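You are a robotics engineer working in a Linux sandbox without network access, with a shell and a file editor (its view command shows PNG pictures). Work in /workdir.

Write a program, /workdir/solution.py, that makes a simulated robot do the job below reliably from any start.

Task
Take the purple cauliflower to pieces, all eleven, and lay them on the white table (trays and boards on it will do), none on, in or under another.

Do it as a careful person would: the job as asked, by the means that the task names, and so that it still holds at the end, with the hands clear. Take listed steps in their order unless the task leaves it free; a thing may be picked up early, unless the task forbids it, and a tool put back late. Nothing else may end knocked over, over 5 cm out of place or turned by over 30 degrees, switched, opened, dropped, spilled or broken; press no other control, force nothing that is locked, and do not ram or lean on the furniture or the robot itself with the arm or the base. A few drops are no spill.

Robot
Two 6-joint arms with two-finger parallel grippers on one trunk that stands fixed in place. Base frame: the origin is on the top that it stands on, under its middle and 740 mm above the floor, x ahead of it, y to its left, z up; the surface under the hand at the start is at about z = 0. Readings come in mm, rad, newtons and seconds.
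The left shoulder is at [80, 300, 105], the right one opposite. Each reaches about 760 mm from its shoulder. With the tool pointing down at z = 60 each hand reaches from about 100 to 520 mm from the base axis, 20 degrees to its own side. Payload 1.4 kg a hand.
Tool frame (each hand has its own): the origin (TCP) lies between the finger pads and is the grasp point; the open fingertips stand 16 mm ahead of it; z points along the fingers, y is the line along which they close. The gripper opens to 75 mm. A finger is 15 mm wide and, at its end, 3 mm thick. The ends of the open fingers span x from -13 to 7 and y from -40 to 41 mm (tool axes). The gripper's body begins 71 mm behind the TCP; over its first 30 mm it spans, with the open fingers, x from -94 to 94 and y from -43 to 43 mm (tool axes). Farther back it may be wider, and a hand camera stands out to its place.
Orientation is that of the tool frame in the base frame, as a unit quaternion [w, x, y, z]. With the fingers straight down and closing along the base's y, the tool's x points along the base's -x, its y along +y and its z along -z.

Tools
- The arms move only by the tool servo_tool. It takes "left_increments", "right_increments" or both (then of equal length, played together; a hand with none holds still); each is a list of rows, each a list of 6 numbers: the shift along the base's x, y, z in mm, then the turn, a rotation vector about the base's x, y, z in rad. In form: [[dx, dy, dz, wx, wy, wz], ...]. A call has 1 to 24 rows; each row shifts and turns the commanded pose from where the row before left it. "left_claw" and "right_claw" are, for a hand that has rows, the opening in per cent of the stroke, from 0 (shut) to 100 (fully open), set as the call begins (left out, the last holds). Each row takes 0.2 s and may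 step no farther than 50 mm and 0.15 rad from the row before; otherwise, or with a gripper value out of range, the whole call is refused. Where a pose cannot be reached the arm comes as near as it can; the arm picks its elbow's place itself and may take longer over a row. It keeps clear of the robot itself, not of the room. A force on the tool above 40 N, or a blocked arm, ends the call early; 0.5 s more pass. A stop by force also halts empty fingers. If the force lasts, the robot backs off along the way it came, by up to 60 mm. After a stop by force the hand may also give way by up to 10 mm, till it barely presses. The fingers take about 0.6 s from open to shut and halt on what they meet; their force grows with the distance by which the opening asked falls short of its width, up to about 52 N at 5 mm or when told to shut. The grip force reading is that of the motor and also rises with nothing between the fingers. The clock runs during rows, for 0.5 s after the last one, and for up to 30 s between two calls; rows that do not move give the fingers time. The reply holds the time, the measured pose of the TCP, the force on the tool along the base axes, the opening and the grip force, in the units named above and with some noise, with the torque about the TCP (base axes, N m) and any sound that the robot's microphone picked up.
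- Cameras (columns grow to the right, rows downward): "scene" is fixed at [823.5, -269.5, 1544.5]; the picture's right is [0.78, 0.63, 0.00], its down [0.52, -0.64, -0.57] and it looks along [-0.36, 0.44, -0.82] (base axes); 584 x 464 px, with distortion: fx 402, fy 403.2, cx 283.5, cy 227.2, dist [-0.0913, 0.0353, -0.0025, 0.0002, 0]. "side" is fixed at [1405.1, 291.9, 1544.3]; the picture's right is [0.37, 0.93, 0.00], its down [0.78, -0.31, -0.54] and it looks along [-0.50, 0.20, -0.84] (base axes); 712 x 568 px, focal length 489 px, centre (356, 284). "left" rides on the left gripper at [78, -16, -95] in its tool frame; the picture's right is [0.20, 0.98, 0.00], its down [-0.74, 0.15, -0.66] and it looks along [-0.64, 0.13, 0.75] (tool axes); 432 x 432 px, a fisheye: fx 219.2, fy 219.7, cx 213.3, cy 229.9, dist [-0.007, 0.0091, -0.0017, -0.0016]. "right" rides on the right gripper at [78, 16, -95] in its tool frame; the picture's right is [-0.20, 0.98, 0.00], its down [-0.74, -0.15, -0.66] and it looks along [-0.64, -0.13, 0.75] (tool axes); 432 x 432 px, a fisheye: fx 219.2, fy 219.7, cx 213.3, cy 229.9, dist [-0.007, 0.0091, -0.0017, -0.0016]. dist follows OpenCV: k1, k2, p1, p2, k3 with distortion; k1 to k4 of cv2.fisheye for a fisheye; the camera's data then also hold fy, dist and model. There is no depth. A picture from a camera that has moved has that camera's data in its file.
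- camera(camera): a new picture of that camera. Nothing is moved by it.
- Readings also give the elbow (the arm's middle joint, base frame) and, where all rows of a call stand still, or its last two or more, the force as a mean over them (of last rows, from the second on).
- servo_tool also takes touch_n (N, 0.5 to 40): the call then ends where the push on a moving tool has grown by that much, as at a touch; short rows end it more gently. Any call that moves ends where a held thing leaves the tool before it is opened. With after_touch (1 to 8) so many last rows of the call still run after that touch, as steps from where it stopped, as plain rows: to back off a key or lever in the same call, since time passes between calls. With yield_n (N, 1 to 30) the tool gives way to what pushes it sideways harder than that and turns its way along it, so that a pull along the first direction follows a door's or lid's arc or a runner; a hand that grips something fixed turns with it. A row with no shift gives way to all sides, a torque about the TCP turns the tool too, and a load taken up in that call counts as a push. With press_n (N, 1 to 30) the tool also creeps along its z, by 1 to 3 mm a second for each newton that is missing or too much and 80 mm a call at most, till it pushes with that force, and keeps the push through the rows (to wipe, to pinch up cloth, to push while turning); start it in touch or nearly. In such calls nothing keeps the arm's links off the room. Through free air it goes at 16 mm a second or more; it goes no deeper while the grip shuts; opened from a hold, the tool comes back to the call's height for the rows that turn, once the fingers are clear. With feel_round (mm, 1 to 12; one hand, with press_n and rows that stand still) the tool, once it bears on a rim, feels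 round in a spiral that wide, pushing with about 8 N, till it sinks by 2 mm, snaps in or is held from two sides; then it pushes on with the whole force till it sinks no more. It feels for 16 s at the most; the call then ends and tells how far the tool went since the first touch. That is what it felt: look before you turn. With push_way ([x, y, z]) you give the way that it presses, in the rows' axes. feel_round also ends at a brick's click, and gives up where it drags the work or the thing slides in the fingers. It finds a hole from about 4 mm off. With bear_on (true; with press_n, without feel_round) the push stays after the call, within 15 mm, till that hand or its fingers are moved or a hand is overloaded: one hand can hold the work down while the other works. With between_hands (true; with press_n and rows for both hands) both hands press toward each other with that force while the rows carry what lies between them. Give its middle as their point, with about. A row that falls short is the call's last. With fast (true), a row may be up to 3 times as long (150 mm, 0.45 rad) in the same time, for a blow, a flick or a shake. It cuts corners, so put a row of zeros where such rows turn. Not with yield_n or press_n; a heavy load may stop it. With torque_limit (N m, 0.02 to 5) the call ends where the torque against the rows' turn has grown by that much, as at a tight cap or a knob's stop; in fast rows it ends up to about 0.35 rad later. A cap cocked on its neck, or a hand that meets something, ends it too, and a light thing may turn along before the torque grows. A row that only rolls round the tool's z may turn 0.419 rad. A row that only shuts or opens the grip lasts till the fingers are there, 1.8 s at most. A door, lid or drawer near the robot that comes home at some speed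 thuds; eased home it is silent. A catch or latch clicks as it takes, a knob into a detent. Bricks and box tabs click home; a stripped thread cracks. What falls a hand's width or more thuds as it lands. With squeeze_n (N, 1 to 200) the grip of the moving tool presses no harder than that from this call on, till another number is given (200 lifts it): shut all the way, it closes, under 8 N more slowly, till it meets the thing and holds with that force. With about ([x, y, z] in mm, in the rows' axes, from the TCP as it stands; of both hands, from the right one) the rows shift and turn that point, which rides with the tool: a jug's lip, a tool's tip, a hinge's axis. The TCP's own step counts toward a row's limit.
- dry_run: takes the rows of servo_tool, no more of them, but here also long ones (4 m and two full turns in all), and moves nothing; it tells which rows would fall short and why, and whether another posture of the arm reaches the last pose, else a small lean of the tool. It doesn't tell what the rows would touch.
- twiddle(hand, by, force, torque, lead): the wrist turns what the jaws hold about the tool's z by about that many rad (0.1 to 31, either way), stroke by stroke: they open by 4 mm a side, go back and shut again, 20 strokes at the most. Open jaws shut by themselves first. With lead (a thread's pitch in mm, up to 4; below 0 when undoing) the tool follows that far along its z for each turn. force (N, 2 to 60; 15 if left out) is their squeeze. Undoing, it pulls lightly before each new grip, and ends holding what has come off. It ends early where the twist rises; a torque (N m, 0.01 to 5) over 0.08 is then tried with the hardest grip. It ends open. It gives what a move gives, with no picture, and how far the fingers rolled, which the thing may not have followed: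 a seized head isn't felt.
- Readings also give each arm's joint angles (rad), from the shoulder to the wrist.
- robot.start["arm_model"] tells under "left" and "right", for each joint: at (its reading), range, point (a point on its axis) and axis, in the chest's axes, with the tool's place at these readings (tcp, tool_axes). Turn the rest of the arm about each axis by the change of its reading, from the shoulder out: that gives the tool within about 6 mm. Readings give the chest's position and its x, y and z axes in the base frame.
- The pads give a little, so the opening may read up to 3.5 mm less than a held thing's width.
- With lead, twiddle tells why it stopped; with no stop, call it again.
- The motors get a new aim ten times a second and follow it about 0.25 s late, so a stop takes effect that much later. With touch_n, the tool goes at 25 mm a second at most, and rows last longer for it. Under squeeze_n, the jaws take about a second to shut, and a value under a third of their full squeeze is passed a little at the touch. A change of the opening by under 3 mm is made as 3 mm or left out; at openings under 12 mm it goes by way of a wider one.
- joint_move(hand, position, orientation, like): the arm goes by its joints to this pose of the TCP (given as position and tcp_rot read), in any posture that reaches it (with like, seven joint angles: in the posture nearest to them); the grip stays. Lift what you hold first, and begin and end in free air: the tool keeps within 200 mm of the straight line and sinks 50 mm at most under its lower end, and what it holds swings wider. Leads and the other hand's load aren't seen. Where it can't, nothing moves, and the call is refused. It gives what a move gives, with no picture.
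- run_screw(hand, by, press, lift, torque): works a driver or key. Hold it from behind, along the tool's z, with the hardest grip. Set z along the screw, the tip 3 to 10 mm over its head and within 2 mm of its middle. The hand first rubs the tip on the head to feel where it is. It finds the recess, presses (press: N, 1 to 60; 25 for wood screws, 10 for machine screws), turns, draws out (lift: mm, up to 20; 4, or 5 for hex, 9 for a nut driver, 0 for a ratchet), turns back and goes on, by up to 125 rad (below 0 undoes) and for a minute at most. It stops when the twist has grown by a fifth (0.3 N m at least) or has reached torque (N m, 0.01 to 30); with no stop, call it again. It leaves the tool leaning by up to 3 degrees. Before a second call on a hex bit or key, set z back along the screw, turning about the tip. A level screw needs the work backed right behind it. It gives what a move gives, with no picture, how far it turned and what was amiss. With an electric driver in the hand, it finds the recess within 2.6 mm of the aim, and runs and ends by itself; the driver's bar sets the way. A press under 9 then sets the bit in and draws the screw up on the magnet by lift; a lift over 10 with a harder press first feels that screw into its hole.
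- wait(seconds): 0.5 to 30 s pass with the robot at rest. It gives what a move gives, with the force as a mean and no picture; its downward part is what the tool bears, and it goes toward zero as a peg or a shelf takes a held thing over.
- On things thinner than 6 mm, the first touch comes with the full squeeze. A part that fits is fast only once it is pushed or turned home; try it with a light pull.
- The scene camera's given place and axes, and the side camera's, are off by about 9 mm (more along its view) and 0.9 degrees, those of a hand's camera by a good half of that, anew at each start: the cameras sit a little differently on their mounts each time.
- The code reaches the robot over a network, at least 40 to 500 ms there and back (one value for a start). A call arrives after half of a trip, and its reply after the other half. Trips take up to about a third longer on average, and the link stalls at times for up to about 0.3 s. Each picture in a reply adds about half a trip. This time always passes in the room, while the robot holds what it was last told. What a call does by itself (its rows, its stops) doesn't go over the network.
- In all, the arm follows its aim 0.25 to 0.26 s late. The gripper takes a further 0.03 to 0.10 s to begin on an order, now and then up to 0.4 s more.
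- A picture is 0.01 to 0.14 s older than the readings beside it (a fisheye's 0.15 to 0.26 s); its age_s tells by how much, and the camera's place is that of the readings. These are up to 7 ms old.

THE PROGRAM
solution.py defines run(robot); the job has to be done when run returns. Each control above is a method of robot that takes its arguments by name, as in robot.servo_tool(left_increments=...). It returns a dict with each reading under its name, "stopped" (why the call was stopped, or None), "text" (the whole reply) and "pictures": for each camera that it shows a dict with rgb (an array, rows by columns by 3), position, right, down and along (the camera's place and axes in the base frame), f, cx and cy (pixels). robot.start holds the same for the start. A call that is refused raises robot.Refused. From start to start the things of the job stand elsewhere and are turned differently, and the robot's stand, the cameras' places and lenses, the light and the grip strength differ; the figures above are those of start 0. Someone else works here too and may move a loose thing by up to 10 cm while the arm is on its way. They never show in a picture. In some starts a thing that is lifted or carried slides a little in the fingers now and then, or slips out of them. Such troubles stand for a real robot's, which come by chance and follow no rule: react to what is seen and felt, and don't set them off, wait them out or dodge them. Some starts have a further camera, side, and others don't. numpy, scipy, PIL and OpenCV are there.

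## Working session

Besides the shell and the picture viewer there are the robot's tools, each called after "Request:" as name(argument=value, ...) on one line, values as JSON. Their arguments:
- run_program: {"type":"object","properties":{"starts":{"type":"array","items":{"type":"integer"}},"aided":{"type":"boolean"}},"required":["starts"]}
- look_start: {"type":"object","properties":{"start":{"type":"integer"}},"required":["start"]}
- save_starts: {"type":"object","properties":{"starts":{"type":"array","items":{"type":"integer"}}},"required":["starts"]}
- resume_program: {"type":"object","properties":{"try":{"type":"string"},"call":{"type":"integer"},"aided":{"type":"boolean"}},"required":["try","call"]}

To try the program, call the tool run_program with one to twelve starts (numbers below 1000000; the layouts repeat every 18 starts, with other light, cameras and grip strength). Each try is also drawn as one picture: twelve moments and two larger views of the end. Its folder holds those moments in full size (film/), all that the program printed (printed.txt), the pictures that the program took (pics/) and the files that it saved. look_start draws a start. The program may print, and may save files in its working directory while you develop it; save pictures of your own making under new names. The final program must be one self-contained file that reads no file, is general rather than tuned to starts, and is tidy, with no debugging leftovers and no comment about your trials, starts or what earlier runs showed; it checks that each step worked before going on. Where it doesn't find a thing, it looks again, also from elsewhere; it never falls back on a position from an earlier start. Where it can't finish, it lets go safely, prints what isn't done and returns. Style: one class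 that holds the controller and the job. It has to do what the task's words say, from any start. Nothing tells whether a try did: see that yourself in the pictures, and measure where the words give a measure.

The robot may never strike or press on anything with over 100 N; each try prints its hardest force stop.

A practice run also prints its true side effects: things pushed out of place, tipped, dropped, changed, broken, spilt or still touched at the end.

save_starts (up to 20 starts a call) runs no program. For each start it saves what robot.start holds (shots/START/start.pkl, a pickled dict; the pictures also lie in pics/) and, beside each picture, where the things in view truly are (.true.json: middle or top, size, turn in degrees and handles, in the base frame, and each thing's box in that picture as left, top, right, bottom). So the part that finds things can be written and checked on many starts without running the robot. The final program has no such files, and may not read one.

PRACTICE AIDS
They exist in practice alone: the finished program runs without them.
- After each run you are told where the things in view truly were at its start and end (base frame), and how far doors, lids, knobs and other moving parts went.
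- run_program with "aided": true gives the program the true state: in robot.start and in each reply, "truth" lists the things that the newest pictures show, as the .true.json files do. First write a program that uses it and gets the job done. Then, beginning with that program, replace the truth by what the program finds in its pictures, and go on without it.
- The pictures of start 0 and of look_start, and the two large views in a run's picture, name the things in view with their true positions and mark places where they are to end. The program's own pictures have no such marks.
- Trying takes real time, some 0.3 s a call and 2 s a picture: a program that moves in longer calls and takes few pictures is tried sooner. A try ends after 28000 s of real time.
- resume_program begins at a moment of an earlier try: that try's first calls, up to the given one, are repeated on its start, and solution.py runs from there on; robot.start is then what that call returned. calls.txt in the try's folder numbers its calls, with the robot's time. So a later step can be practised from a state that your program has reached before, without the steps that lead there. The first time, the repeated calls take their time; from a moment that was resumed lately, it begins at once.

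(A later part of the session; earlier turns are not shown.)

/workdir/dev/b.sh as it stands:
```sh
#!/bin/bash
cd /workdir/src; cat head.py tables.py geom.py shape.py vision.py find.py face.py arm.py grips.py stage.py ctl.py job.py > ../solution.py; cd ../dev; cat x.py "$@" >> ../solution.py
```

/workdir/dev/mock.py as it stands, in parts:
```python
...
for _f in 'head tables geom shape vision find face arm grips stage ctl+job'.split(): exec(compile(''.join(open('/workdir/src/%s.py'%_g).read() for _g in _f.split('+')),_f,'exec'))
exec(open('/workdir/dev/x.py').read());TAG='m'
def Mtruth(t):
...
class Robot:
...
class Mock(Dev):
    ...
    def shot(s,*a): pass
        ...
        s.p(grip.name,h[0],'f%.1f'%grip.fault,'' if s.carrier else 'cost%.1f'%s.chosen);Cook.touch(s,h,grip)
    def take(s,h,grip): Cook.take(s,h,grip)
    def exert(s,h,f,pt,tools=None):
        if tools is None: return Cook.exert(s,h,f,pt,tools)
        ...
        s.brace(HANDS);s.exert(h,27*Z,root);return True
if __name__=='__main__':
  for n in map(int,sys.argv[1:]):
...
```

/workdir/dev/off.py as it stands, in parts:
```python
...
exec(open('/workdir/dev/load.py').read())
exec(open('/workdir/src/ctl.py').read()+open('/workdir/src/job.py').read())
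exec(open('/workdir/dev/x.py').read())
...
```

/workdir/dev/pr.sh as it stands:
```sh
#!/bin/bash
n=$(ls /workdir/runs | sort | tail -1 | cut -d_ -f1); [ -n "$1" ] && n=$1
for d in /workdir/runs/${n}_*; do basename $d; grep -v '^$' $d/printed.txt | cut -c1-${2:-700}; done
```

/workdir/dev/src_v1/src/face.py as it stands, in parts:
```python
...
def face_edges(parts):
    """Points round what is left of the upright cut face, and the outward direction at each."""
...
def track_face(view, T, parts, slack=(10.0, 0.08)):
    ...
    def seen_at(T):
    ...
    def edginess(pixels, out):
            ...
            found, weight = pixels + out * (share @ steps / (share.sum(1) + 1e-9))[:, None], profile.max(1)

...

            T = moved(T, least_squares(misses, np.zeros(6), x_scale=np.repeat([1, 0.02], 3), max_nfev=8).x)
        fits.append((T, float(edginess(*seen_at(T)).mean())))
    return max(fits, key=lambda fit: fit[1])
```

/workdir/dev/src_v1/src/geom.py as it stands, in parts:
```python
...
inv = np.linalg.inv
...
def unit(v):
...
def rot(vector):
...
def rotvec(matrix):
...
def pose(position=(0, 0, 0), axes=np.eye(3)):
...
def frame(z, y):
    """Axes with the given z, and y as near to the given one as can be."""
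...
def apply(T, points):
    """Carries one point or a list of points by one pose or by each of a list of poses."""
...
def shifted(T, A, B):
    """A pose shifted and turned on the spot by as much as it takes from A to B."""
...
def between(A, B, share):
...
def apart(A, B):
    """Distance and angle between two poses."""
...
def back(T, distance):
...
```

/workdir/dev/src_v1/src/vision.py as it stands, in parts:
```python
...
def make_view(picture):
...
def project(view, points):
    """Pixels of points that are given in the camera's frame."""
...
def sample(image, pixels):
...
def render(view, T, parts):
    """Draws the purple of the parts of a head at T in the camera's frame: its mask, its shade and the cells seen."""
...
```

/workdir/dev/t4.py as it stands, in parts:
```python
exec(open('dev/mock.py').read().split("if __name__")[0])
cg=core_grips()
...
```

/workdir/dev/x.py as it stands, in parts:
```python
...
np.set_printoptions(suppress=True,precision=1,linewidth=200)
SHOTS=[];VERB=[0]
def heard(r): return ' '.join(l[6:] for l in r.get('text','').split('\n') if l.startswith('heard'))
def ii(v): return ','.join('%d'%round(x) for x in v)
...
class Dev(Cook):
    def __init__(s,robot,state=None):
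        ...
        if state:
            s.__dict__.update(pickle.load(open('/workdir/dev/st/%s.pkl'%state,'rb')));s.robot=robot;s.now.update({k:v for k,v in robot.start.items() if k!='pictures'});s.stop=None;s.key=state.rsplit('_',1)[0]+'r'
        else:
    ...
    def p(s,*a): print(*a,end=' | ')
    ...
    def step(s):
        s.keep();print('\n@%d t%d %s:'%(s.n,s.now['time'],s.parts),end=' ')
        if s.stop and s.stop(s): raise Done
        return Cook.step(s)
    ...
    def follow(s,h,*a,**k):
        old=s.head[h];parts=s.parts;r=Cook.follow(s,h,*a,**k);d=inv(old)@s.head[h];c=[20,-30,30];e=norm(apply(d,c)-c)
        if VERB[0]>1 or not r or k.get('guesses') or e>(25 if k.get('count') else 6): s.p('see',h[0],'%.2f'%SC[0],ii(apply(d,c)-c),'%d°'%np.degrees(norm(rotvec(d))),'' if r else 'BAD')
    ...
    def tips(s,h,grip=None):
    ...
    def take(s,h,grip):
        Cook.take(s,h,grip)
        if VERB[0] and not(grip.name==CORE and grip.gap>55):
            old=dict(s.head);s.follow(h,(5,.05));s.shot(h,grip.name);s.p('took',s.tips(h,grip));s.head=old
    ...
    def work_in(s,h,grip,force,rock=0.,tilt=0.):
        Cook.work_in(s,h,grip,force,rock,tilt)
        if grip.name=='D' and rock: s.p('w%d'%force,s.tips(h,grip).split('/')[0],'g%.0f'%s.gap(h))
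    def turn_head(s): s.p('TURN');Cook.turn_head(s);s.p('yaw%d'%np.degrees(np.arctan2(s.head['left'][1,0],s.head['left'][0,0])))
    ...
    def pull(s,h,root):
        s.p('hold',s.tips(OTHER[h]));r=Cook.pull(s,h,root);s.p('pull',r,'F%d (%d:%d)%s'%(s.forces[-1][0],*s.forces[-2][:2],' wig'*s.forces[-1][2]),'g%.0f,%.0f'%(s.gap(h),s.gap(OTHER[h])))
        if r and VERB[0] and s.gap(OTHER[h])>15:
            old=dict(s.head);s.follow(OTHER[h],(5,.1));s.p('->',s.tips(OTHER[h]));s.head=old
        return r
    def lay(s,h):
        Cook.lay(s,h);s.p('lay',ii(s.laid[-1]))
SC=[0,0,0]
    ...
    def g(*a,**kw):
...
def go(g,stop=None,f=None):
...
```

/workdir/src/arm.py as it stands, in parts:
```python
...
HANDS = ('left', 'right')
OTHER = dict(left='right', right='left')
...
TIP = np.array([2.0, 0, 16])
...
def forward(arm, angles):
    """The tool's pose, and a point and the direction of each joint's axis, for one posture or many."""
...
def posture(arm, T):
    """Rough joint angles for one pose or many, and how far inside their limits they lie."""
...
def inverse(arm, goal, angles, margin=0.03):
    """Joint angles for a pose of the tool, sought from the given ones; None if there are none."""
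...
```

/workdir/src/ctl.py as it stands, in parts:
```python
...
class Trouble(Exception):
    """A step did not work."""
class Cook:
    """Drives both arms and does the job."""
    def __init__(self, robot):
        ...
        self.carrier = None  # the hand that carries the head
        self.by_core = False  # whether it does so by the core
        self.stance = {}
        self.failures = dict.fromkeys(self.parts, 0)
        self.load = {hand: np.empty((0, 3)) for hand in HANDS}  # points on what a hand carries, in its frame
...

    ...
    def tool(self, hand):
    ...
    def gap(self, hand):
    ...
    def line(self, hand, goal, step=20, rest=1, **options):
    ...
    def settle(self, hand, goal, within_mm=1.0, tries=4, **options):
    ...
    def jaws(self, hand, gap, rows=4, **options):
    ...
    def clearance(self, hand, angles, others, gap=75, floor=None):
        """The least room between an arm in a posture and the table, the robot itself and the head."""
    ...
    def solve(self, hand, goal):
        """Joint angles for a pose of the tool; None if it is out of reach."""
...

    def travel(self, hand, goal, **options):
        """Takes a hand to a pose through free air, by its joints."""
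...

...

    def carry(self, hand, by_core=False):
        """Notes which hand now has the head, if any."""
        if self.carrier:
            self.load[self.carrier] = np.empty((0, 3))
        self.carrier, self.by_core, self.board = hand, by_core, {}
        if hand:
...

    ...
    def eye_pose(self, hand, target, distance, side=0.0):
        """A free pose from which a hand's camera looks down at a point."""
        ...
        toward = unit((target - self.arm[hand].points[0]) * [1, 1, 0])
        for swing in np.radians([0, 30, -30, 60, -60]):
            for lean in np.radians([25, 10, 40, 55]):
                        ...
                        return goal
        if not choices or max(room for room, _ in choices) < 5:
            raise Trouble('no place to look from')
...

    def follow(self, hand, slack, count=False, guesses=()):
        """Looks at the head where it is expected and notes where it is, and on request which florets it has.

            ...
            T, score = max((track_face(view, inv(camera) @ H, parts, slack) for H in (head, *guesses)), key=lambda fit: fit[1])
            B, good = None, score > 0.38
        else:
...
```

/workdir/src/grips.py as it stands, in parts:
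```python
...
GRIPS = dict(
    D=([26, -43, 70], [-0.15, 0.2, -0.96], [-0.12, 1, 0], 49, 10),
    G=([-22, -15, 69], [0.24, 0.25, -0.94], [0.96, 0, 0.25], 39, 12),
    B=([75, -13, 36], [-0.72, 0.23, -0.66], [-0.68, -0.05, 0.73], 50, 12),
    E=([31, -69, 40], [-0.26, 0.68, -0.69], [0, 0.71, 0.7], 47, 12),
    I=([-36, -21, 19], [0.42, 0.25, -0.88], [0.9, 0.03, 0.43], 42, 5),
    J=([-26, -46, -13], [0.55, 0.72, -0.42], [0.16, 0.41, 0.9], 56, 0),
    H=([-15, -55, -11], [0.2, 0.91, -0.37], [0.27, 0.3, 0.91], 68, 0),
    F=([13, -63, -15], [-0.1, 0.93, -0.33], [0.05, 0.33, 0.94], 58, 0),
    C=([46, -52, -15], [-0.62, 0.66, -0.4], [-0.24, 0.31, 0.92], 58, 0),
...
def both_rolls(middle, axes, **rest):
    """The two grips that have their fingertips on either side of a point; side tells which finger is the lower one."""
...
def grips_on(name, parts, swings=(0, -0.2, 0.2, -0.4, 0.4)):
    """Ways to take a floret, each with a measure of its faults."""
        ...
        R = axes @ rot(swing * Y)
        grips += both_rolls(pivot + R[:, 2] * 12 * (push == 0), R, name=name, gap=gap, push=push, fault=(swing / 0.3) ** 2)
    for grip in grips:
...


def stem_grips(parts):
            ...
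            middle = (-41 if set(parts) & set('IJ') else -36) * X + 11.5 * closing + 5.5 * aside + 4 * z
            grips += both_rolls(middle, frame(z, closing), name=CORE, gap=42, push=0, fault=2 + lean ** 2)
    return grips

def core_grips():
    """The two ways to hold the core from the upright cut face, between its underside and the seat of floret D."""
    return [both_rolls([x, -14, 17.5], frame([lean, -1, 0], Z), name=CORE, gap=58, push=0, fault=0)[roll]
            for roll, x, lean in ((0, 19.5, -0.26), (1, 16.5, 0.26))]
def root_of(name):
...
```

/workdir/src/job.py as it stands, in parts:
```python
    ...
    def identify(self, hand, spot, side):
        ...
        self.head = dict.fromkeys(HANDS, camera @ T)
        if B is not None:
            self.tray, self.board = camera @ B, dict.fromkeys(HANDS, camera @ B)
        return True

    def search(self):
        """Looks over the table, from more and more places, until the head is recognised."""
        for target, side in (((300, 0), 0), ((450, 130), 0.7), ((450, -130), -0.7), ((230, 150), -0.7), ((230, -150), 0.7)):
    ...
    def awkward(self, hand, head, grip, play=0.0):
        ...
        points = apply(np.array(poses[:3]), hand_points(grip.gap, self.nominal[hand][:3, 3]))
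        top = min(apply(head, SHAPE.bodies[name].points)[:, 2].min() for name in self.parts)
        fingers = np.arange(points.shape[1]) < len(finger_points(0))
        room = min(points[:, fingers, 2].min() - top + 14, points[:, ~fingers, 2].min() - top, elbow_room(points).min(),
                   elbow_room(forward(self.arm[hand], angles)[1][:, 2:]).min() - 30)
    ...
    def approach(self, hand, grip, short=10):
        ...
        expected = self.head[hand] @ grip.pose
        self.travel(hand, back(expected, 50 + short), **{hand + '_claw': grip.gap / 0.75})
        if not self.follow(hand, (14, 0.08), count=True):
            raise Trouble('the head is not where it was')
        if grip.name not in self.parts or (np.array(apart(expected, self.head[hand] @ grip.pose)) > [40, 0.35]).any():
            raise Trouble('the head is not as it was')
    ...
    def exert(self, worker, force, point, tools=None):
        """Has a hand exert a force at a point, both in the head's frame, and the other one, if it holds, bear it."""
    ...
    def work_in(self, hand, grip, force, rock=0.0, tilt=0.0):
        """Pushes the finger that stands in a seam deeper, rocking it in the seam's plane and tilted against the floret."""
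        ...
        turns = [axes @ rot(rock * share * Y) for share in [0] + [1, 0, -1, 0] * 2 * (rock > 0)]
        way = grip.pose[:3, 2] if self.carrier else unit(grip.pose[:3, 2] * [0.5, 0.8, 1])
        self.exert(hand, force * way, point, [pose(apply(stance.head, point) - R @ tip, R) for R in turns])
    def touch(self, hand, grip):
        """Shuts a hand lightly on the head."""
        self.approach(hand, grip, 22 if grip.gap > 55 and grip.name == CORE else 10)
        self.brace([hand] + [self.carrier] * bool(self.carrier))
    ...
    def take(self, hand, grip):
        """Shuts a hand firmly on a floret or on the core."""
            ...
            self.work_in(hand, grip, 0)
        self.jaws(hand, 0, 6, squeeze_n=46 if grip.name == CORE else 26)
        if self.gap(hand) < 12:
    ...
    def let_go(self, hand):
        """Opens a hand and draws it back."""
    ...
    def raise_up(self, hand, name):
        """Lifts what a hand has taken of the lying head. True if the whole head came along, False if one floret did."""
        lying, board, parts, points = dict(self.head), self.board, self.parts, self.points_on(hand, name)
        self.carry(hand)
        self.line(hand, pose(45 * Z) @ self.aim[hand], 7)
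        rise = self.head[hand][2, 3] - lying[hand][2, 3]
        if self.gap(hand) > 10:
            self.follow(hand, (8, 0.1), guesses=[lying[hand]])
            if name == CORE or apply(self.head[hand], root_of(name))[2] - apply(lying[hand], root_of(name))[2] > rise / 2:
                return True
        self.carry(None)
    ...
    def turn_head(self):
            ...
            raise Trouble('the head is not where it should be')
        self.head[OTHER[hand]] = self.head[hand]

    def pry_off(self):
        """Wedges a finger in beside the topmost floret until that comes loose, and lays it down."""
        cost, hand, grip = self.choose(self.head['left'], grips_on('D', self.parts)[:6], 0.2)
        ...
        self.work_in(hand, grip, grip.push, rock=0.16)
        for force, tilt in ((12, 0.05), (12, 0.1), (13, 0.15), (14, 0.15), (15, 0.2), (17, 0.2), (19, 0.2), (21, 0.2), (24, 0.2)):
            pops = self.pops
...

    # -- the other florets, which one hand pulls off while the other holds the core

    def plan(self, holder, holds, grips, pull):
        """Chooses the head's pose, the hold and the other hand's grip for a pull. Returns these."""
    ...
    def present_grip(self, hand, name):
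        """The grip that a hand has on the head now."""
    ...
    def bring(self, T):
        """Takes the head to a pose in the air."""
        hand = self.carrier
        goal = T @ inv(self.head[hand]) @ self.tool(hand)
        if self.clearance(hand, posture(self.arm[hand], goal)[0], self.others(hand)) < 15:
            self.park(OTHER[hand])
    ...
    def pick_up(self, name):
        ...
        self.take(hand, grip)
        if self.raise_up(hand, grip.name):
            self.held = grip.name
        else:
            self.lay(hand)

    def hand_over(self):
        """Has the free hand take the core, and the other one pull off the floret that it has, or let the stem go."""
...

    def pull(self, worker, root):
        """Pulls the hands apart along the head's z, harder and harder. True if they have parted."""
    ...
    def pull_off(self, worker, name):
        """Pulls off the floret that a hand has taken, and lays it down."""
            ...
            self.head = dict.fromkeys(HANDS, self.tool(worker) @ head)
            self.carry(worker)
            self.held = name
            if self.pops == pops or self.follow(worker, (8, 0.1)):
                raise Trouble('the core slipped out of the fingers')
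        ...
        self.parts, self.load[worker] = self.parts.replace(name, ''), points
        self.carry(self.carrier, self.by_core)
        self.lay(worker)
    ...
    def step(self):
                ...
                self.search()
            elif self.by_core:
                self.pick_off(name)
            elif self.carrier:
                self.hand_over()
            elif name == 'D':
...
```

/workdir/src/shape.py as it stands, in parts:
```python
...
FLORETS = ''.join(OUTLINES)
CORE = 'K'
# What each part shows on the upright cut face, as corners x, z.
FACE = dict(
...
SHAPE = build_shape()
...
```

```bash
cd /workdir; python - <<'E'
s=open('src/grips.py').read()
s=s.replace("    E=([31, -69, 40], [-0.26, 0.68, -0.69], [0, 0.71, 0.7], 47, 12),\n","")
s=s.replace("    F=([13, -63","    E=([-5, -54, 39], [-0.36, 0.68, -0.64], [0.78, 0.59, 0.19], 58, 0),\n    F=([13, -63")
open('src/grips.py','w').write(s)
s=open('src/ctl.py').read()
s=s.replace("""            if B is not None:
                self.board[hand] = camera @ B
        return good""","""            if B is not None:
                self.board[hand] = camera @ B
            if not self.carrier:
                self.head = dict.fromkeys(HANDS, self.head[hand])
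                self.board = dict.fromkeys(self.board, self.board.get(hand))
        return good""")
s=s.replace('''    def travel(self, hand, goal, **options):''','''    def nearest(self, hand, goal):
        """A pose of the tool within reach that is near to a given one."""
        arm = self.arm[hand]
        if self.solve(hand, goal) is None and posture(arm, goal)[1] > -0.3:
            return forward(arm, posture(arm, goal)[0].clip(arm.limits[0] + 0.06, arm.limits[1] - 0.06))[0]
        return goal

    def travel(self, hand, goal, **options):''')
open('src/ctl.py','w').write(s)
s=open('src/job.py').read()
s=s.replace("self.travel(hand, back(expected, 50 + short), **","self.travel(hand, self.nearest(hand, back(expected, 50 + short)), **")
s=s.replace("""        goal = T @ inv(self.head[hand]) @ self.tool(hand)
        if self.clearance""","""        halfway = between(self.head[hand], self.head[OTHER[hand]], 0.5)
        goal = self.nearest(hand, shifted(T, halfway, self.head[hand]) @ inv(self.head[hand]) @ self.tool(hand))
        if self.clearance""")
s=s.replace("""        self.head[OTHER[hand]] = self.head[hand]

    def pry_off""","""
    def pry_off""")
open('src/job.py','w').write(s)
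s=open('dev/x.py').read()
s=s.replace("old=s.head[h];parts=s.parts;r=Cook.follow(s,h,*a,**k);","old=s.head[h];parts=s.parts;ob=s.board.get(h);r=Cook.follow(s,h,*a,**k);FOL.append(dict(n=s.n,h=h,old=old,new=s.head[h],board=ob,parts=parts,a=a,k=k,cam=s.seen[1],score=SC[0],tool=s.tool(h),pic=s.now['pictures'][h]));")
s=s.replace("SHOTS=[];","SHOTS=[];FOL=[];")
s=s.replace("    print('\\n'*2500)","    pickle.dump(FOL,open('/workdir/tmp/f_%s.pkl'%g.key,'wb'))\n    print('\\n'*2500)")
open('dev/x.py','w').write(s)
E
cat > dev/f2.py <<'E'
TAG='a'
def run(robot):
    VERB[0]=1;g=Dev(robot,'a5135_167');go(g,lambda s:max(s.failures.values())>2)
E
bash dev/b.sh f2.py; df -h /workdir | tail -1
```

```text
/dev/vda        252G  2.7G   79G   4% /
```

Request:
resume_program(try="119_start7", call=167)

```text
start 7: the program ran to its end; ended at 491 s after 103 calls; force stops 0; side effects: none; picture: runs/120_start7/film.png
truly, at the start (base frame, mm): white table top [345.0, 19.0, 0.0], turned 90.0 degrees; purple cauliflower middle [177.0, 43.0, 31.0], turned 83.0 degrees; purple floret middle [185.0, 105.0, 30.0], turned 83.0 degrees; purple floret middle [185.0, 94.0, 55.0], turned 83.0 degrees; purple floret middle [181.0, 68.0, 71.0], turned 83.0 degrees; purple floret middle [185.0, 40.0, 67.0], turned 83.0 degrees; purple floret middle [178.0, 23.0, 55.0], turned 83.0 degrees; yellow parts board middle [198.0, 62.0, 6.0], turned -97.0 degrees; grinding ring middle [310.0, 245.0, -231.0], turned -90.0 degrees; crank knob middle [305.0, -200.0, -222.0], turned 90.0 degrees; thumb nut middle [400.0, 160.0, -234.0], turned 90.0 degrees; feed paddle middle [310.0, 165.0, -231.0], turned -90.0 degrees; blue parts board middle [305.0, 165.0, -231.0],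 turned -90.0 degrees; bearing wheel middle [220.0, 245.0, -233.0], turned -90.0 degrees; green hopper middle [395.0, -90.0, -220.0], turned -90.0 degrees; grinding cone middle [220.0, 165.0, -232.0], turned -90.0 degrees
truly, at the end (base frame, mm): white table top [345.0, 19.0, 0.0], turned 90.0 degrees; purple cauliflower middle [413.0, -89.0, 19.0], turned 136.0 degrees; purple floret middle [368.0, -45.0, 18.0], turned 136.0 degrees; purple floret middle [544.0, -238.0, 14.0], turned 170.0 degrees; purple floret middle [394.0, -36.0, 21.0], turned 136.0 degrees; purple floret middle [372.0, 182.0, 13.0], turned 82.0 degrees; purple floret middle [409.0, -51.0, 44.0], turned 136.0 degrees; purple floret middle [423.0, -43.0, 20.0], turned 136.0 degrees; purple floret middle [420.0, -253.0, 20.0], turned -79.0 degrees; purple floret middle [437.0, -65.0, 26.0], turned 136.0 degrees; purple floret middle [334.0, -234.0, 21.0], turned -87.0 degrees; purple floret middle [479.0, -159.0, 8.0], turned 35.0 degrees; yellow parts board middle [198.0, 62.0, 6.0], turned -97.0 degrees; catch drawer middle [235.0, 80.0, -222.0], turned -90.0 degrees; grinding cone middle [220.0, 165.0, -232.0], turned -90.0 degrees; feed paddle middle [310.0, 165.0, -231.0], turned -90.0 degrees
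```

```bash
cd /workdir; bash dev/pr.sh "" 600
```

```text
120_start7
key a5135r
@167 t311 ACEFHIJK: stage10.0 201,12,196 up0.7 | I r z 0.38,0.44,-0.81 s1  | touch -33,-20,20/-5,-19,33 g28 | took -32,-17,22/-7,-17,32 g24 | hold 17,-15,39/17,-14,0 g36 | <pop> | pull True F24 (21:15) g24,36 | see l 0.39 -7,-4,0 12°  | -> 25,-10,36/18,-13,-2 g36 | lay 325,-223 | 
@200 t369 ACEFHJK: stage7.1 305,22,170 up0.1 | J r z 0.55,0.72,-0.42 s1  | touch -23,-44,-4/-17,-29,29 g34 | took -21,-43,-4/-15,-30,27 g31 | hold 17,-15,39/17,-14,0 g36 | <pop> | pull True F27 (24:18) g30,33 | see l 0.40 2,-9,5 8°  | -> 18,-6,35/19,-2,-1 g33 | lay 482,-155 | 
@233 t425 ACEFHK: stage19.0 300,42,200 up0.5 | H r z 0.20,0.91,-0.37 s1  | see r 0.53 5,-13,-4 4°  | touch -13,-52,-3/1,-37,41 g46 | took -12,-51,-1/0,-39,39 g41 | hold 17,-15,37/17,-14,1 g33 | STOP row 4 (left hand): the held thing left the tool;  | <thud> | pull True F21 (18:12) g0,0 | Trying again: the floret slipped out of the fingers
@266 t485 ACEFHK: Trying again: no place to look from
@268 t489 ACEFHK: Trying again: no place to look from
@270 t491 ACEFHK: 
END @270 t491 cpu7 ACEFHK
```

```bash
cd /workdir; cat > dev/fv.py <<'E'
exec(open('dev/mock.py').read().split("if __name__")[0])
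def ov(rec,H,text='',size=150,zoom=1.3):
    view=make_view(rec['pic']);im=view.soft.clip(0,255).astype(np.uint8)[...,::-1].copy();T=inv(rec['cam'])@H;parts=rec['parts']
    im=cv2.resize(im,None,fx=zoom,fy=zoom,interpolation=cv2.INTER_CUBIC)
    m=cv2.resize(render(view,T,parts)[0],im.shape[1::-1]);cv2.drawContours(im,cv2.findContours((m>0.5).astype(np.uint8),cv2.RETR_LIST,cv2.CHAIN_APPROX_NONE)[0],-1,(0,255,0),1)
    c=project(view,apply(T,np.mean([SHAPE.bodies[n].middle for n in parts],0))).astype(int).clip(size,432-size)
    if inv(T)[1,3]>0:
        for q in project(view,apply(T,face_edges(parts)[0])): cv2.circle(im,tuple(((q+.5)*zoom-.5).round().astype(int).tolist()),0,(0,0,255),-1)
    a=((c-size)*zoom).astype(int);w=int(2*size*zoom)-1
    im=im[a[1]:a[1]+w,a[0]:a[0]+w].copy();cv2.putText(im,'%s %d %s'%(rec['h'][0],rec['n'],text),(3,14),0,0.5,(0,0,255),1);return im
def sheet(ims,cols=4,name='v'):
    ims=list(ims)
    while len(ims)%cols: ims.append(0*ims[0])
    cv2.imwrite('/workdir/tmp/%s.png'%name,np.vstack([np.hstack(ims[i:i+cols]) for i in range(0,len(ims),cols)]))
def load(key): return pickle.load(open('/workdir/tmp/f_%s.pkl'%key,'rb'))
if __name__=='__main__':
    F=load(sys.argv[1]);print([(r['n'],r['h'][0],round(r['score'],2)) for r in F])
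    ns=list(map(int,sys.argv[2:]))
    if ns: sheet([ov(r,r['new'],'%.2f'%r['score']) for r in F if r['n'] in ns],min(4,len(ns)))
E
python dev/fv.py a5135r; ls runs/119_start7/pics | grep png | tr '\n' ' '
```

```text
[(172, 'r', 0.72), (175, 'r', 0.63), (178, 'r', 0.66), (188, 'r', 0.67), (194, 'l', 0.39), (205, 'r', 0.59), (208, 'r', 0.66), (211, 'r', 0.68), (219, 'r', 0.62), (226, 'l', 0.4), (239, 'r', 0.45), (242, 'r', 0.53), (245, 'r', 0.56), (255, 'r', 0.45)]
000_left.png 000_right.png 000_scene.png 000_side.png 004_left.png 006_left.png 009_left.png 012_left.png 016_left.png 034_left.png 049_right.png 053_right.png 056_right.png 070_right.png 072_right.png 079_left.png 093_left.png 097_left.png 100_left.png 112_left.png 116_left.png 130_right.png 134_right.png 137_right.png 149_right.png 160_left.png 168_right.png 172_right.png 175_right.png 187_right.png 192_left.png 205_right.png 208_right.png 211_right.png 223_right.png 240_right.png 243_right.png 246_right.png 261_right.png 265_right.png 268_right.png 283_right.png 286_right.png 289_right.png 301_right.png 310_left.png 318_right.png 
```

```bash
cd /workdir; python dev/fv.py a5135r 194 226 245 255 >/dev/null
```

```text
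(no output)
```

View /workdir/tmp/v.png

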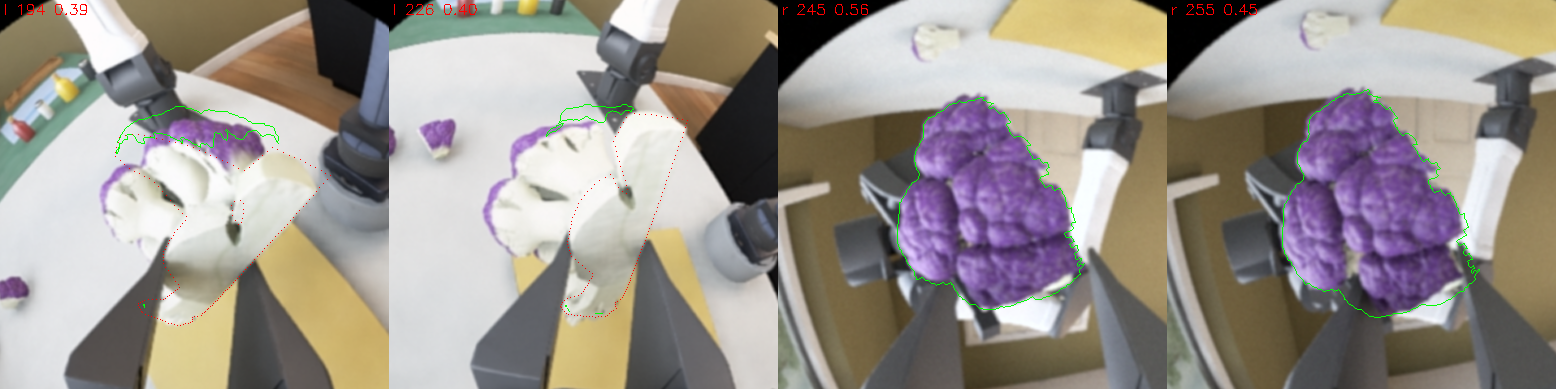

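```bash
cd /workdir; cat > dev/t3.py <<'E'
exec(open('dev/fv.py').read().split("if __name__=='__main__':\n    F")[0])
r=Robot(7);g=Mock(r);g.__dict__.update(pickle.load(open('dev/st/a5135r_268.pkl','rb')))
print(g.head,g.carrier,{h:len(v) for h,v in g.load.items()},g.gap('left'),g.gap('right'),ii(g.tool('left')[:3,3]),ii(g.tool('right')[:3,3]))
for h in HANDS:
  for t in ([300,0,0.],[420,-70,35.]):
    try: print(h,t,ii(g.eye_pose(h,np.array(t),330 if t[2]==0 else 215)[:3,3]))
    except Trouble as e: print(h,t,e)
E
python dev/t3.py
```

```text
{} None {'left': 0, 'right': 0} 74.8 75.1 227,83,179 391,-313,249
left [300, 0, 0.0] 232,85,184
left [420, -70, 35.0] no place to look from
right [300, 0, 0.0] 356,-143,149
right [420, -70, 35.0] no place to look from
```

```bash
cd /workdir; python - <<'E'
s=open('src/ctl.py').read()
old=s[s.index("        for swing in np.radians([0, 30, -30, 60, -60]):"):s.index("        if not choices or max(room")]
new='''        for farther, swing, lean in itertools.product((0, 35, 70, 105), (0, 0.5, -0.5, 1, -1), (0.44, 0.18, 0.7, 0.95)):
            ahead = rot((side + swing) * Z) @ toward
            along = np.sin(lean) * ahead - np.cos(lean) * Z
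            goal = pose(target - (distance + farther) * along, frame(along, ahead) @ rot(-0.3 * X)) @ inv(self.nominal[hand])
            angles = inverse(self.arm[hand], goal, self.arm[hand].home)
            if angles is not None:
                choices.append((self.clearance(hand, angles, others), goal))
                if choices[-1][0] > 15:
                    return goal
'''
s=s.replace(old,new)
s=s.replace("good = None, score > 0.38","good = None, score > 0.42")
open('src/ctl.py','w').write(s)

s=open('src/face.py').read()
s=s.replace("        fits.append((T, float(edginess(*seen_at(T)).mean())))","        covered = sample(view.dark, seen_at(T)[0]).mean()\n        fits.append((T, float(edginess(*seen_at(T)).mean() / max(0.6, 1 - covered))))")
open('src/face.py','w').write(s)

s=open('src/grips.py').read()
s=s.replace('''def core_grips():
    """The two ways to hold the core from the upright cut face, between its underside and the seat of floret D."""
    return [both_rolls([x, -14, 17.5], frame([lean, -1, 0], Z), name=CORE, gap=58, push=0, fault=0)[roll]''','''def core_grips(floret):
    """The two ways to hold the core from the upright cut face, between its underside and the seat of floret D.

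    They go as deep as they can without standing in the way of the floret that is to be pulled."""
    depth = dict(E=15, F=24, C=24, A=24).get(floret, 19)
    return [both_rolls([x, -depth, 17.5], frame([lean, -1, 0], Z), name=CORE, gap=58, push=0, fault=0)[roll]''')
open('src/grips.py','w').write(s)

s=open('src/job.py').read()
s=s.replace("unit(grip.pose[:3, 2] * [0.5, 0.8, 1])","unit(grip.pose[:3, 2] * [0.2, 0.3, 1])")
s=s.replace("self.jaws(hand, 0, 6, squeeze_n=46 if grip.name == CORE else 26)","self.jaws(hand, 0, 6, squeeze_n=52 if grip.name == CORE else 26)")
old=s[s.index("    def hand_over(self):"):s.index("    def pull(self, worker, root):")]
new='''    def hand_over(self, name):
        """Has the free hand take the core, and the other one pull off the floret that it has, or let the stem go."""
        worker, holder, held = self.carrier, OTHER[self.carrier], self.held
        T, hold, _ = self.plan(holder, core_grips(name), [self.present_grip(worker, held)], 31 * (held != CORE))
        self.bring(T)
        self.take(holder, hold)
        self.secure(holder, hold)
        if held == CORE:
            self.let_go(worker)
        else:
            self.pull_off(worker, held)

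    def holds_well(self, hand, hold):
        """Whether a hand is seen and felt to have the core as it should."""
        seen = self.follow(hand, (5, 0.12))
        off = inv(hold.pose) @ inv(self.head[hand]) @ self.tool(hand)
        return seen and 35 < self.gap(hand) < 39 and (np.abs(np.r_[apply(off, TIP) - TIP, rotvec(off)]) < [5, 9, 3.5, 0.17, 0.2, 0.14]).all()

    def secure(self, hand, hold):
        """Renews the hold on the core until it is sound; the other hand has the head meanwhile."""
        for _ in range(2):
            if self.holds_well(hand, hold):
                break
            self.jaws(hand, 50, 4)
            for _ in range(2):
                self.follow(hand, (4, 0.08))
                self.settle(hand, self.head[hand] @ hold.pose, 1.5, 2)
            self.jaws(hand, 0, 7, squeeze_n=10)
            self.jaws(hand, 0, 5, squeeze_n=52)
        if not 31 < self.gap(hand) < 42:
            raise Trouble('the hold on the core is not sound')
        self.carry(hand, CORE)

    def pick_off(self, name):
        """Takes a floret off the head that is held by its core."""
        holder, worker = self.carrier, OTHER[self.carrier]
        self.follow(holder, (5, 0.12))
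        hold = min(core_grips(name), key=lambda hold: apart(self.head[holder] @ hold.pose, self.tool(holder))[1])
        T, _, grip = self.plan(holder, [hold], grips_on(name, self.parts), min(31 + 3 * self.failures[name], 37))
        self.bring(T)
        self.take(worker, grip)
        self.carry(worker, name)
        self.secure(holder, hold)
        self.pull_off(worker, name)

'''
s=s.replace(old,new)
s=s.replace("        self.carry(hand)\n        self.line(hand, pose(45 * Z)","        self.carry(hand, name)\n        self.line(hand, pose(45 * Z)")
s=s.replace("""        if self.raise_up(hand, grip.name):
            self.held = grip.name
        else:
            self.lay(hand)""","""        if not self.raise_up(hand, grip.name):
            self.lay(hand)""")
s=s.replace("self.carry(worker)\n            self.held = name\n","self.carry(worker, name)\n")
s=s.replace("self.carry(self.carrier, self.by_core)","self.carry(self.carrier, self.held)")
s=s.replace("elif self.by_core:","elif self.held == CORE:").replace("self.hand_over()","self.hand_over(name)")
s=s.replace("name=CORE","name=CORE").replace("if name == CORE or apply(","if name == STEM or apply(")
s=s.replace("31 * (held != CORE)","31 * (held != STEM)").replace("        if held == CORE:\n            self.let_go(worker)","        if held == STEM:\n            self.let_go(worker)")
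s=s.replace("22 if grip.gap > 55 and grip.name == CORE else 10","24 if grip.name == CORE else 10")
s=s.replace("squeeze_n=52 if grip.name == CORE else 26","squeeze_n=26 if grip.name in FLORETS else 52")
s=s.replace("if grip.name not in self.parts or (","if grip.name not in self.parts + STEM or (")
s=s.replace("SHAPE.bodies[name].points)\n\n    def raise_up","SHAPE.bodies[CORE if name == STEM else name].points)\n\n    def raise_up")
open('src/job.py','w').write(s)
s=open('src/grips.py').read()
s=s.replace("frame(z, closing), name=CORE,","frame(z, closing), name=STEM,")
open('src/grips.py','w').write(s)
s=open('src/shape.py').read()
s=s.replace("CORE = 'K'\n","CORE, STEM = 'K', 'S'  # the stem is the core's free end\n")
open('src/shape.py','w').write(s)
s=open('src/ctl.py').read()
s=s.replace("        self.by_core = False  # whether it does so by the core\n","        self.held = None  # and the part by which it does so\n")
s=s.replace("def carry(self, hand, by_core=False):\n        \"\"\"Notes which hand now has the head, if any.\"\"\"","def carry(self, hand, part=None):\n        \"\"\"Notes which hand now has the head, if any, and by which part.\"\"\"")
s=s.replace("self.carrier, self.by_core, self.board = hand, by_core, {}","self.carrier, self.held, self.board = hand, part, {}")
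s=s.replace("dict.fromkeys(self.parts, 0)","dict.fromkeys(self.parts + STEM, 0)")
open('src/ctl.py','w').write(s)

s=open('dev/x.py').read()
s=s.replace("if VERB[0] and not(grip.name==CORE and grip.gap>55):","if VERB[0] and grip.name!=CORE:")
s=s.replace("""        if r and VERB[0] and s.gap(OTHER[h])>15:
            old=dict(s.head);s.follow(OTHER[h],(5,.1));s.p('->',s.tips(OTHER[h]));s.head=old
""","")
s=s.replace("s.p('hold',s.tips(OTHER[h]));r=Cook.pull","r=Cook.pull")
s=s.replace("    def lay(s,h):","""    def holds_well(s,h,hold):
        r=Cook.holds_well(s,h,hold);off=inv(hold.pose)@inv(s.head[h])@s.tool(h);s.p('hold','ok' if r else 'NO','%.2f'%SC[0],ii(apply(off,TIP)-TIP),ii(np.degrees(rotvec(off)))+'°','g%.1f'%s.gap(h))
        if VERB[0]: s.shot(h,'hold%d'%s.n)
        return r
    def lay(s,h):""")
s=s.replace("s.stop=None;s.key=state.rsplit('_',1)[0]+'r'","s.stop=None;s.key=state.rsplit('_',1)[0]+'r';s.failures.setdefault('S',0)\n            if 'by_core' in s.__dict__: s.held=CORE if s.__dict__.pop('by_core') else getattr(s,'held',None) if s.carrier else None")
open('dev/x.py','w').write(s)
s=open('dev/mock.py').read()
s=s.replace("    def take(s,h,grip): Cook.take(s,h,grip)","    def take(s,h,grip): Cook.take(s,h,grip)\n    def holds_well(s,h,hold): return Cook.holds_well(s,h,hold)").replace("or 35","or 36")
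open('dev/mock.py','w').write(s)
E
grep -n "by_core" src/*.py; python dev/mock.py 1 | cut -c1-120; python dev/t3.py
cat > dev/f2.py <<'E'
TAG='b'
def run(robot):
    VERB[0]=1;g=Dev(robot);go(g,lambda s:sum(s.failures.values())>2)
E
bash dev/b.sh f2.py
```

```text
== start 1
@0 t0 ABCDEFGHIJK: 168,-31,12 yaw87 | 
@3 t10 ABCDEFGHIJK: D l f0.4 cost0.5 | lay 467,248 | 
@24 t59 ABCEFGHIJK: G r f0.0 cost0.4 | 
@38 t86 ABCEFGHIJK: stage7.7 478,90,228 up0.3 | K l f0.0  | lay 395,-257 | 
@58 t132 ABCEFHIJK: stage6.9 407,20,125 up0.3 | B r f0.0  | lay 499,-239 | 
@80 t177 ACEFHIJK: stage12.1 413,-17,228 up0.4 | I r f0.4  | lay 403,-142 | 
@102 t230 ACEFHJK: stage7.6 334,-1,207 up0.2 | J r f0.5  | lay 280,-225 | 
@121 t272 ACEFHK: stage19.8 296,4,209 up0.3 | H r f13.2  | lay 509,-131 | 
@139 t310 ACEFK: stage7.6 273,75,257 up0.9 | E r f0.2  | lay 450,-45 | 
@161 t356 ACFK: stage7.4 248,76,242 up0.9 | F r f0.5  | lay 503,50 | 
@184 t403 ACK: stage11.0 481,20,186 up-0.1 | C r f0.9  | lay 590,-191 | 
@203 t446 AK: stage7.7 458,-9,165 up-0.1 | A r f0.0  | lay 358,12 | 
@222 t486 K: 
@223 t490 K: lay 329,238 | 
@229 t502 K: 
end K t506 cpu6
{} None {'left': 0, 'right': 0} 74.8 75.1 227,83,179 391,-313,249
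left [300, 0, 0.0] 232,85,184
left [420, -70, 35.0] 379,-29,158
right [300, 0, 0.0] 274,-150,151
right [420, -70, 35.0] 371,-102,157
```

```bash
cd /workdir; sed -i 's/H=(\[-15, -55, -11\], \[0.2, 0.91, -0.37\], \[0.27, 0.3, 0.91\], 68, 0)/H=([-18, -46, -13], [0.2, 0.95, -0.22], [0.05, 0.22, 0.97], 68, 0)/' src/grips.py; cat > dev/t3.py <<'E'
exec(open('dev/mock.py').read().split("if __name__")[0])
parts='ABCDEFGHIJK'
for n in GRIPS:
    print(n,[round(g.fault,1) for g in grips_on(n,parts)]);parts=parts.replace(n,'')
E
python dev/t3.py; bash dev/b.sh f2.py
```

```text
D [0.0, 0.0, 0.4, 0.4, 0.4, 0.4, 1.8, 1.8, 1.8, 1.8]
G [0.0, 0.0, 0.4, 0.4, 0.4, 0.4, 1.8, 1.8, 1.8, 1.8]
B [0.0, 0.0, 0.4, 0.4, 0.4, 0.4, 1.8, 1.8, 1.8, 1.8]
I [0.0, 0.0, 0.4, 0.4, 0.4, 0.4, 1.8, 1.8, 1.8, 1.8]
J [np.float64(29.0), np.float64(0.5), np.float64(15.4), np.float64(2.4), np.float64(41.6), np.float64(2.3), np.float64(11.7), np.float64(5.6), np.float64(51.5), np.float64(8.4)]
H [np.float64(18.7), 0.0, np.float64(3.6), 0.4, np.float64(30.1), 0.4, np.float64(1.8), 1.8, np.float64(44.3), 1.8]
E [np.float64(22.5), np.float64(0.2), np.float64(12.6), 0.4, np.float64(39.5), np.float64(1.8), np.float64(8.7), np.float64(1.8), np.float64(66.1), np.float64(5.0)]
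F [np.float64(1.1), 0.0, np.float64(0.5), 0.4, np.float64(7.0), 0.4, 1.8, 1.8, np.float64(16.7), 1.8]
C [0.0, 0.0, 0.4, 0.4, np.float64(0.9), 0.4, 1.8, 1.8, np.float64(5.5), 1.8]
A [0.0, 0.0, 0.4, 0.4, 0.4, 0.4, 1.8, 1.8, 1.8, 1.8]
```

Request:
run_program(starts=[1,2])

```text
start 1: the program ran to its end; ended at 212 s after 93 calls; force stops 0; side effects: none; picture: runs/121_start1/film.png
truly, at the start (base frame, mm): white table top [345.0, -31.0, 0.0], turned 90.0 degrees; purple cauliflower middle [187.0, -32.0, 31.0], turned 87.0 degrees; purple floret middle [191.0, 30.0, 30.0], turned 87.0 degrees; purple floret middle [191.0, 19.0, 55.0], turned 87.0 degrees; purple floret middle [189.0, -7.0, 71.0], turned 87.0 degrees; purple floret middle [194.0, -34.0, 67.0], turned 87.0 degrees; purple floret middle [189.0, -52.0, 55.0], turned 87.0 degrees; purple floret middle [208.0, -52.0, 35.0], turned 87.0 degrees; crank knob middle [305.0, -250.0, -222.0], turned 90.0 degrees; yellow parts board middle [206.0, -12.0, 6.0], turned -93.0 degrees; grinding ring middle [310.0, 195.0, -231.0], turned -90.0 degrees; green hopper middle [395.0, -140.0, -220.0], turned -90.0 degrees; blue parts board middle [305.0, -165.0, -244.0], turned -90.0 degrees; bearing wheel middle [220.0, 195.0, -233.0], turned -90.0 degrees; blue parts board middle [305.0, 115.0, -231.0], turned -90.0 degrees; hopper lid middle [305.0, -85.0, -229.0], turned -90.0 degrees
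truly, at the end (base frame, mm): white table top [345.0, -31.0, 0.0], turned 90.0 degrees; purple cauliflower middle [257.0, -53.0, 32.0], turned 49.0 degrees; purple floret middle [297.0, -6.0, 30.0], turned 49.0 degrees; purple floret middle [291.0, -16.0, 55.0], turned 49.0 degrees; purple floret middle [309.0, -31.0, 33.0], turned 48.0 degrees; purple floret middle [205.0, 7.0, 26.0], turned 27.0 degrees; purple floret middle [294.0, -48.0, 56.0], turned 49.0 degrees; purple floret middle [303.0, -61.0, 32.0], turned 49.0 degrees; purple floret middle [261.0, -60.0, 67.0], turned 49.0 degrees; purple floret middle [282.0, -77.0, 38.0], turned 49.0 degrees; purple floret middle [246.0, -71.0, 55.0], turned 49.0 degrees; purple floret middle [261.0, -83.0, 35.0], turned 49.0 degrees; yellow parts board middle [206.0, -12.0, 6.0], turned -93.0 degrees

start 2: the program ran to its end; ended at 156 s after 72 calls; force stops 0; side effects: none; picture: runs/121_start2/film.png
truly, at the start (base frame, mm): white table top [345.0, -31.0, 0.0], turned 90.0 degrees; purple cauliflower middle [202.0, -36.0, 31.0], turned 114.0 degrees; purple floret middle [177.0, 21.0, 30.0], turned 114.0 degrees; purple floret middle [183.0, 11.0, 55.0], turned 114.0 degrees; purple floret middle [193.0, -13.0, 71.0], turned 114.0 degrees; purple floret middle [213.0, 0.0, 56.0], turned 114.0 degrees; purple floret middle [228.0, 3.0, 32.0], turned 114.0 degrees; purple floret middle [210.0, -35.0, 67.0], turned 114.0 degrees; purple floret middle [234.0, -23.0, 38.0], turned 114.0 degrees; purple floret middle [213.0, -52.0, 55.0], turned 114.0 degrees; purple floret middle [231.0, -44.0, 35.0], turned 114.0 degrees; yellow parts board middle [210.0, -9.0, 6.0], turned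 -66.0 degrees; crank knob middle [305.0, -250.0, -222.0], turned 90.0 degrees; grinding ring middle [310.0, 195.0, -231.0], turned -90.0 degrees; green hopper middle [395.0, -140.0, -220.0], turned -90.0 degrees; bearing wheel middle [220.0, 195.0, -233.0], turned -90.0 degrees
truly, at the end (base frame, mm): white table top [345.0, -31.0, 0.0], turned 90.0 degrees; purple cauliflower middle [270.0, -25.0, 31.0], turned 83.0 degrees; purple floret middle [277.0, 36.0, 30.0], turned 83.0 degrees; purple floret middle [277.0, 25.0, 55.0], turned 83.0 degrees; purple floret middle [300.0, 21.0, 33.0], turned 83.0 degrees; purple floret middle [222.0, -9.0, 32.0], turned 113.0 degrees; purple floret middle [297.0, 0.0, 56.0], turned 83.0 degrees; purple floret middle [312.0, -6.0, 32.0], turned 83.0 degrees; purple floret middle [277.0, -28.0, 67.0], turned 83.0 degrees; purple floret middle [304.0, -31.0, 38.0], turned 83.0 degrees; purple floret middle [271.0, -45.0, 55.0], turned 83.0 degrees; purple floret middle [290.0, -47.0, 35.0], turned 83.0 degrees; yellow parts board middle [210.0, -10.0, 6.0], turned -66.0 degrees
```

```bash
cd /workdir; bash dev/pr.sh "" 600
```

```text
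121_start1
key b8567
@0 t0 ABCDEFGHIJK: id l 202,-37,35 True 0.58 153,-45,17 yaw91 up -0.06,0.04,1.00 | 
@5 t10 ABCDEFGHIJK: D l z -0.34,0.17,-0.92 s1 cost0.5 | touch 36,-33,68/33,0,75 g31 | w10 38,-31,62 g31 | w12 40,-26,57 g31 | w12 39,-22,55 g31 | w13 32,-19,55 g30 | w14 25,-17,54 g30 | w15 15,-17,54 g30 | w17 5,-17,53 g30 | w19 -7,-18,52 g30 | <pop> | w21 -18,-19,51 g30 | see l 0.12 0,0,0 0° BAD | w24 -23,-19,51 g30 | Trying again: the topmost floret does not come loose
<pop> | 
@38 t83 ABCDEFGHIJK: id l 238,-56,35 True 0.57 182,-76,20 yaw86 up -0.07,0.04,1.00 | 
@42 t90 ABCDEFGHIJK: D l z -0.34,0.17,-0.92 s1 cost0.8 | touch 26,-30,76/24,-7,81 g21 | w10 25,-25,75 g18 | w12 22,-24,74 g17 | w12 21,-22,73 g17 | w13 20,-22,73 g17 | w14 20,-21,72 g17 | w15 21,-22,74 g13 | w17 21,-20,73 g13 | w19 21,-18,72 g13 | w21 22,-16,71 g13 | w24 22,-15,70 g13 | Trying again: the topmost floret does not come loose
@69 t158 ABCDEFGHIJK: id l 282,-36,35 True 0.64 221,-51,13 yaw80 up -0.06,-0.01,1.00 | 
@73 t165 ABCDEFGHIJK: D l z -0.34,0.17,-0.92 s1 cost1.0 | touch 29,-20,70/28,-5,74 g12 | STOP row 12 (left hand): the held thing left the tool; | w10 40,-4,48 g0 | w12 50,-2,22 g0 | Trying again: the topmost floret does not come loose
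@93 t212 ABCDEFGHIJK: 
END @93 t212 cpu20 ABCDEFGHIJK
121_start2
key b9568
@0 t0 ABCDEFGHIJK: id l 195,10,35 True 0.69 176,-20,10 yaw114 up 0.06,0.05,1.00 | 
@5 t10 ABCDEFGHIJK: D l z -0.34,0.17,-0.92 s1 cost0.5 | touch 31,-36,71/28,-2,78 g32 | w10 33,-35,66 g32 | w12 36,-29,61 g32 | w12 36,-26,58 g32 | w13 34,-22,57 g31 | w14 30,-20,56 g31 | w15 22,-21,55 g31 | w17 14,-22,55 g31 | w19 3,-23,55 g31 | w21 -9,-26,55 g31 | w24 -26,-29,53 g31 | Trying again: the topmost floret does not come loose
<pop> | 
@32 t69 ABCDEFGHIJK: id l 218,39,35 True 0.67 197,4,9 yaw113 up 0.05,0.05,1.00 | 
@36 t75 ABCDEFGHIJK: D l z -0.34,0.17,-0.92 s1 cost0.6 | touch 26,-38,71/23,-4,79 g31 | w10 23,-37,68 g31 | w12 19,-33,67 g29 | w12 16,-30,64 g30 | w13 10,-30,63 g30 | w14 6,-27,59 g30 | w15 -1,-27,57 g30 | w17 -9,-27,54 g30 | w19 -21,-27,51 g30 | w21 -37,-30,49 g30 | w24 -58,-34,47 g30 | Trying again: the topmost floret does not come loose
@63 t133 ABCDEFGHIJK: id l 288,26,35 True 0.58 247,-10,0 yaw85 up -0.00,0.05,1.00 | 
@67 t139 ABCDEFGHIJK: D l z -0.34,0.17,-0.92 s1 cost2.9 | CENSUS ABCEFGHIJK | Trying again: the head is not as it was
@72 t156 ABCEFGHIJK: 
END @72 t156 cpu19 ABCEFGHIJK
```

```bash
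cd /workdir; python - <<'E'
s=open('src/job.py').read()
s=s.replace("unit(grip.pose[:3, 2] * [0.2, 0.3, 1])","unit(grip.pose[:3, 2] * [0.4, 0.8, 1])")
old=s[s.index("        for force, tilt in ((12, 0.05)"):s.index("    # -- the other florets, which")]
new='''        pops, start = self.pops, inv(self.tool(hand)) @ self.head[hand]
        for force, tilt in ((12, 0.05), (12, 0.1), (13, 0.15), (14, 0.2), (16, 0.2), (18, 0.25), (20, 0.25)):
            self.work_in(hand, grip, force, rock=0.18, tilt=tilt)
            if self.pops == pops and force > 13 and self.gap(hand) > 12:
                self.work_in(hand, grip, 3, tilt=tilt)
                self.jaws(hand, self.gap(hand) + 8, 4)
                self.jaws(hand, 0, 5, squeeze_n=7)
            if self.pops > pops or self.gap(hand) < 12:
                break
        if self.pops == pops:
            raise Trouble('the topmost floret does not come loose')
        slid = apply(self.tool(hand) @ start, grip.tip) - apply(self.head[hand], grip.tip + 7 * Y)
        self.head = dict.fromkeys(HANDS, pose(slid * [1, 1, 0]) @ self.head[hand])
        self.exert(hand, 0 * Z, grip.tip, [self.tool(hand)])
        self.jaws(hand, 0, 6, squeeze_n=14)
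        if not self.raise_up(hand, 'D'):
            return self.lay(hand)
        self.line(hand, pose(-45 * Z) @ self.aim[hand], 7)
        self.carry(None)
        raise Trouble('the topmost floret is still fast')

'''
s=s.replace(old,new)
s=s.replace("""            self.follow(hand, (8, 0.1), guesses=[lying[hand]])
            if name == STEM or apply(self.head[hand], root_of(name))[2] - apply(lying[hand], root_of(name))[2] > rise / 2:
                return True""","""            seen = self.follow(hand, (8, 0.1), guesses=[lying[hand]])
            came = apply(self.head[hand], root_of(name))[2] - apply(lying[hand], root_of(name))[2] > rise / 2
            if name == STEM or (came if seen else name != 'D'):
                return True""")
open('src/job.py','w').write(s)
s=open('src/grips.py').read()
s=s.replace("name=name, gap=gap, push=push, fault=(swing / 0.3) ** 2)","name=name, tip=np.array(tip, float), gap=gap, push=push,\n                            fault=(swing / 0.3) ** 2)")
open('src/grips.py','w').write(s)
s=open('dev/x.py').read()
s=s.replace("        if grip.name=='D' and rock:","        if VERB[0]>1 and grip.name!='D':\n            old=dict(s.head);s.p('w%d'%force,s.tips(h,grip));s.follow(h,(4,.04));s.p('=',s.tips(h,grip));s.head=old\n        if grip.name=='D' and rock:")
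open('dev/x.py','w').write(s)
E
cat > dev/f2.py <<'E'
TAG='b'
def stop(s):
    VERB[0]=1+(s.parts=='ABCEFGHIJK' and not s.carrier)
    return sum(s.failures.values())>1
def run(robot):
    VERB[0]=1;g=Dev(robot);go(g,stop)
E
bash dev/b.sh f2.py
```

```text
(no output)
```

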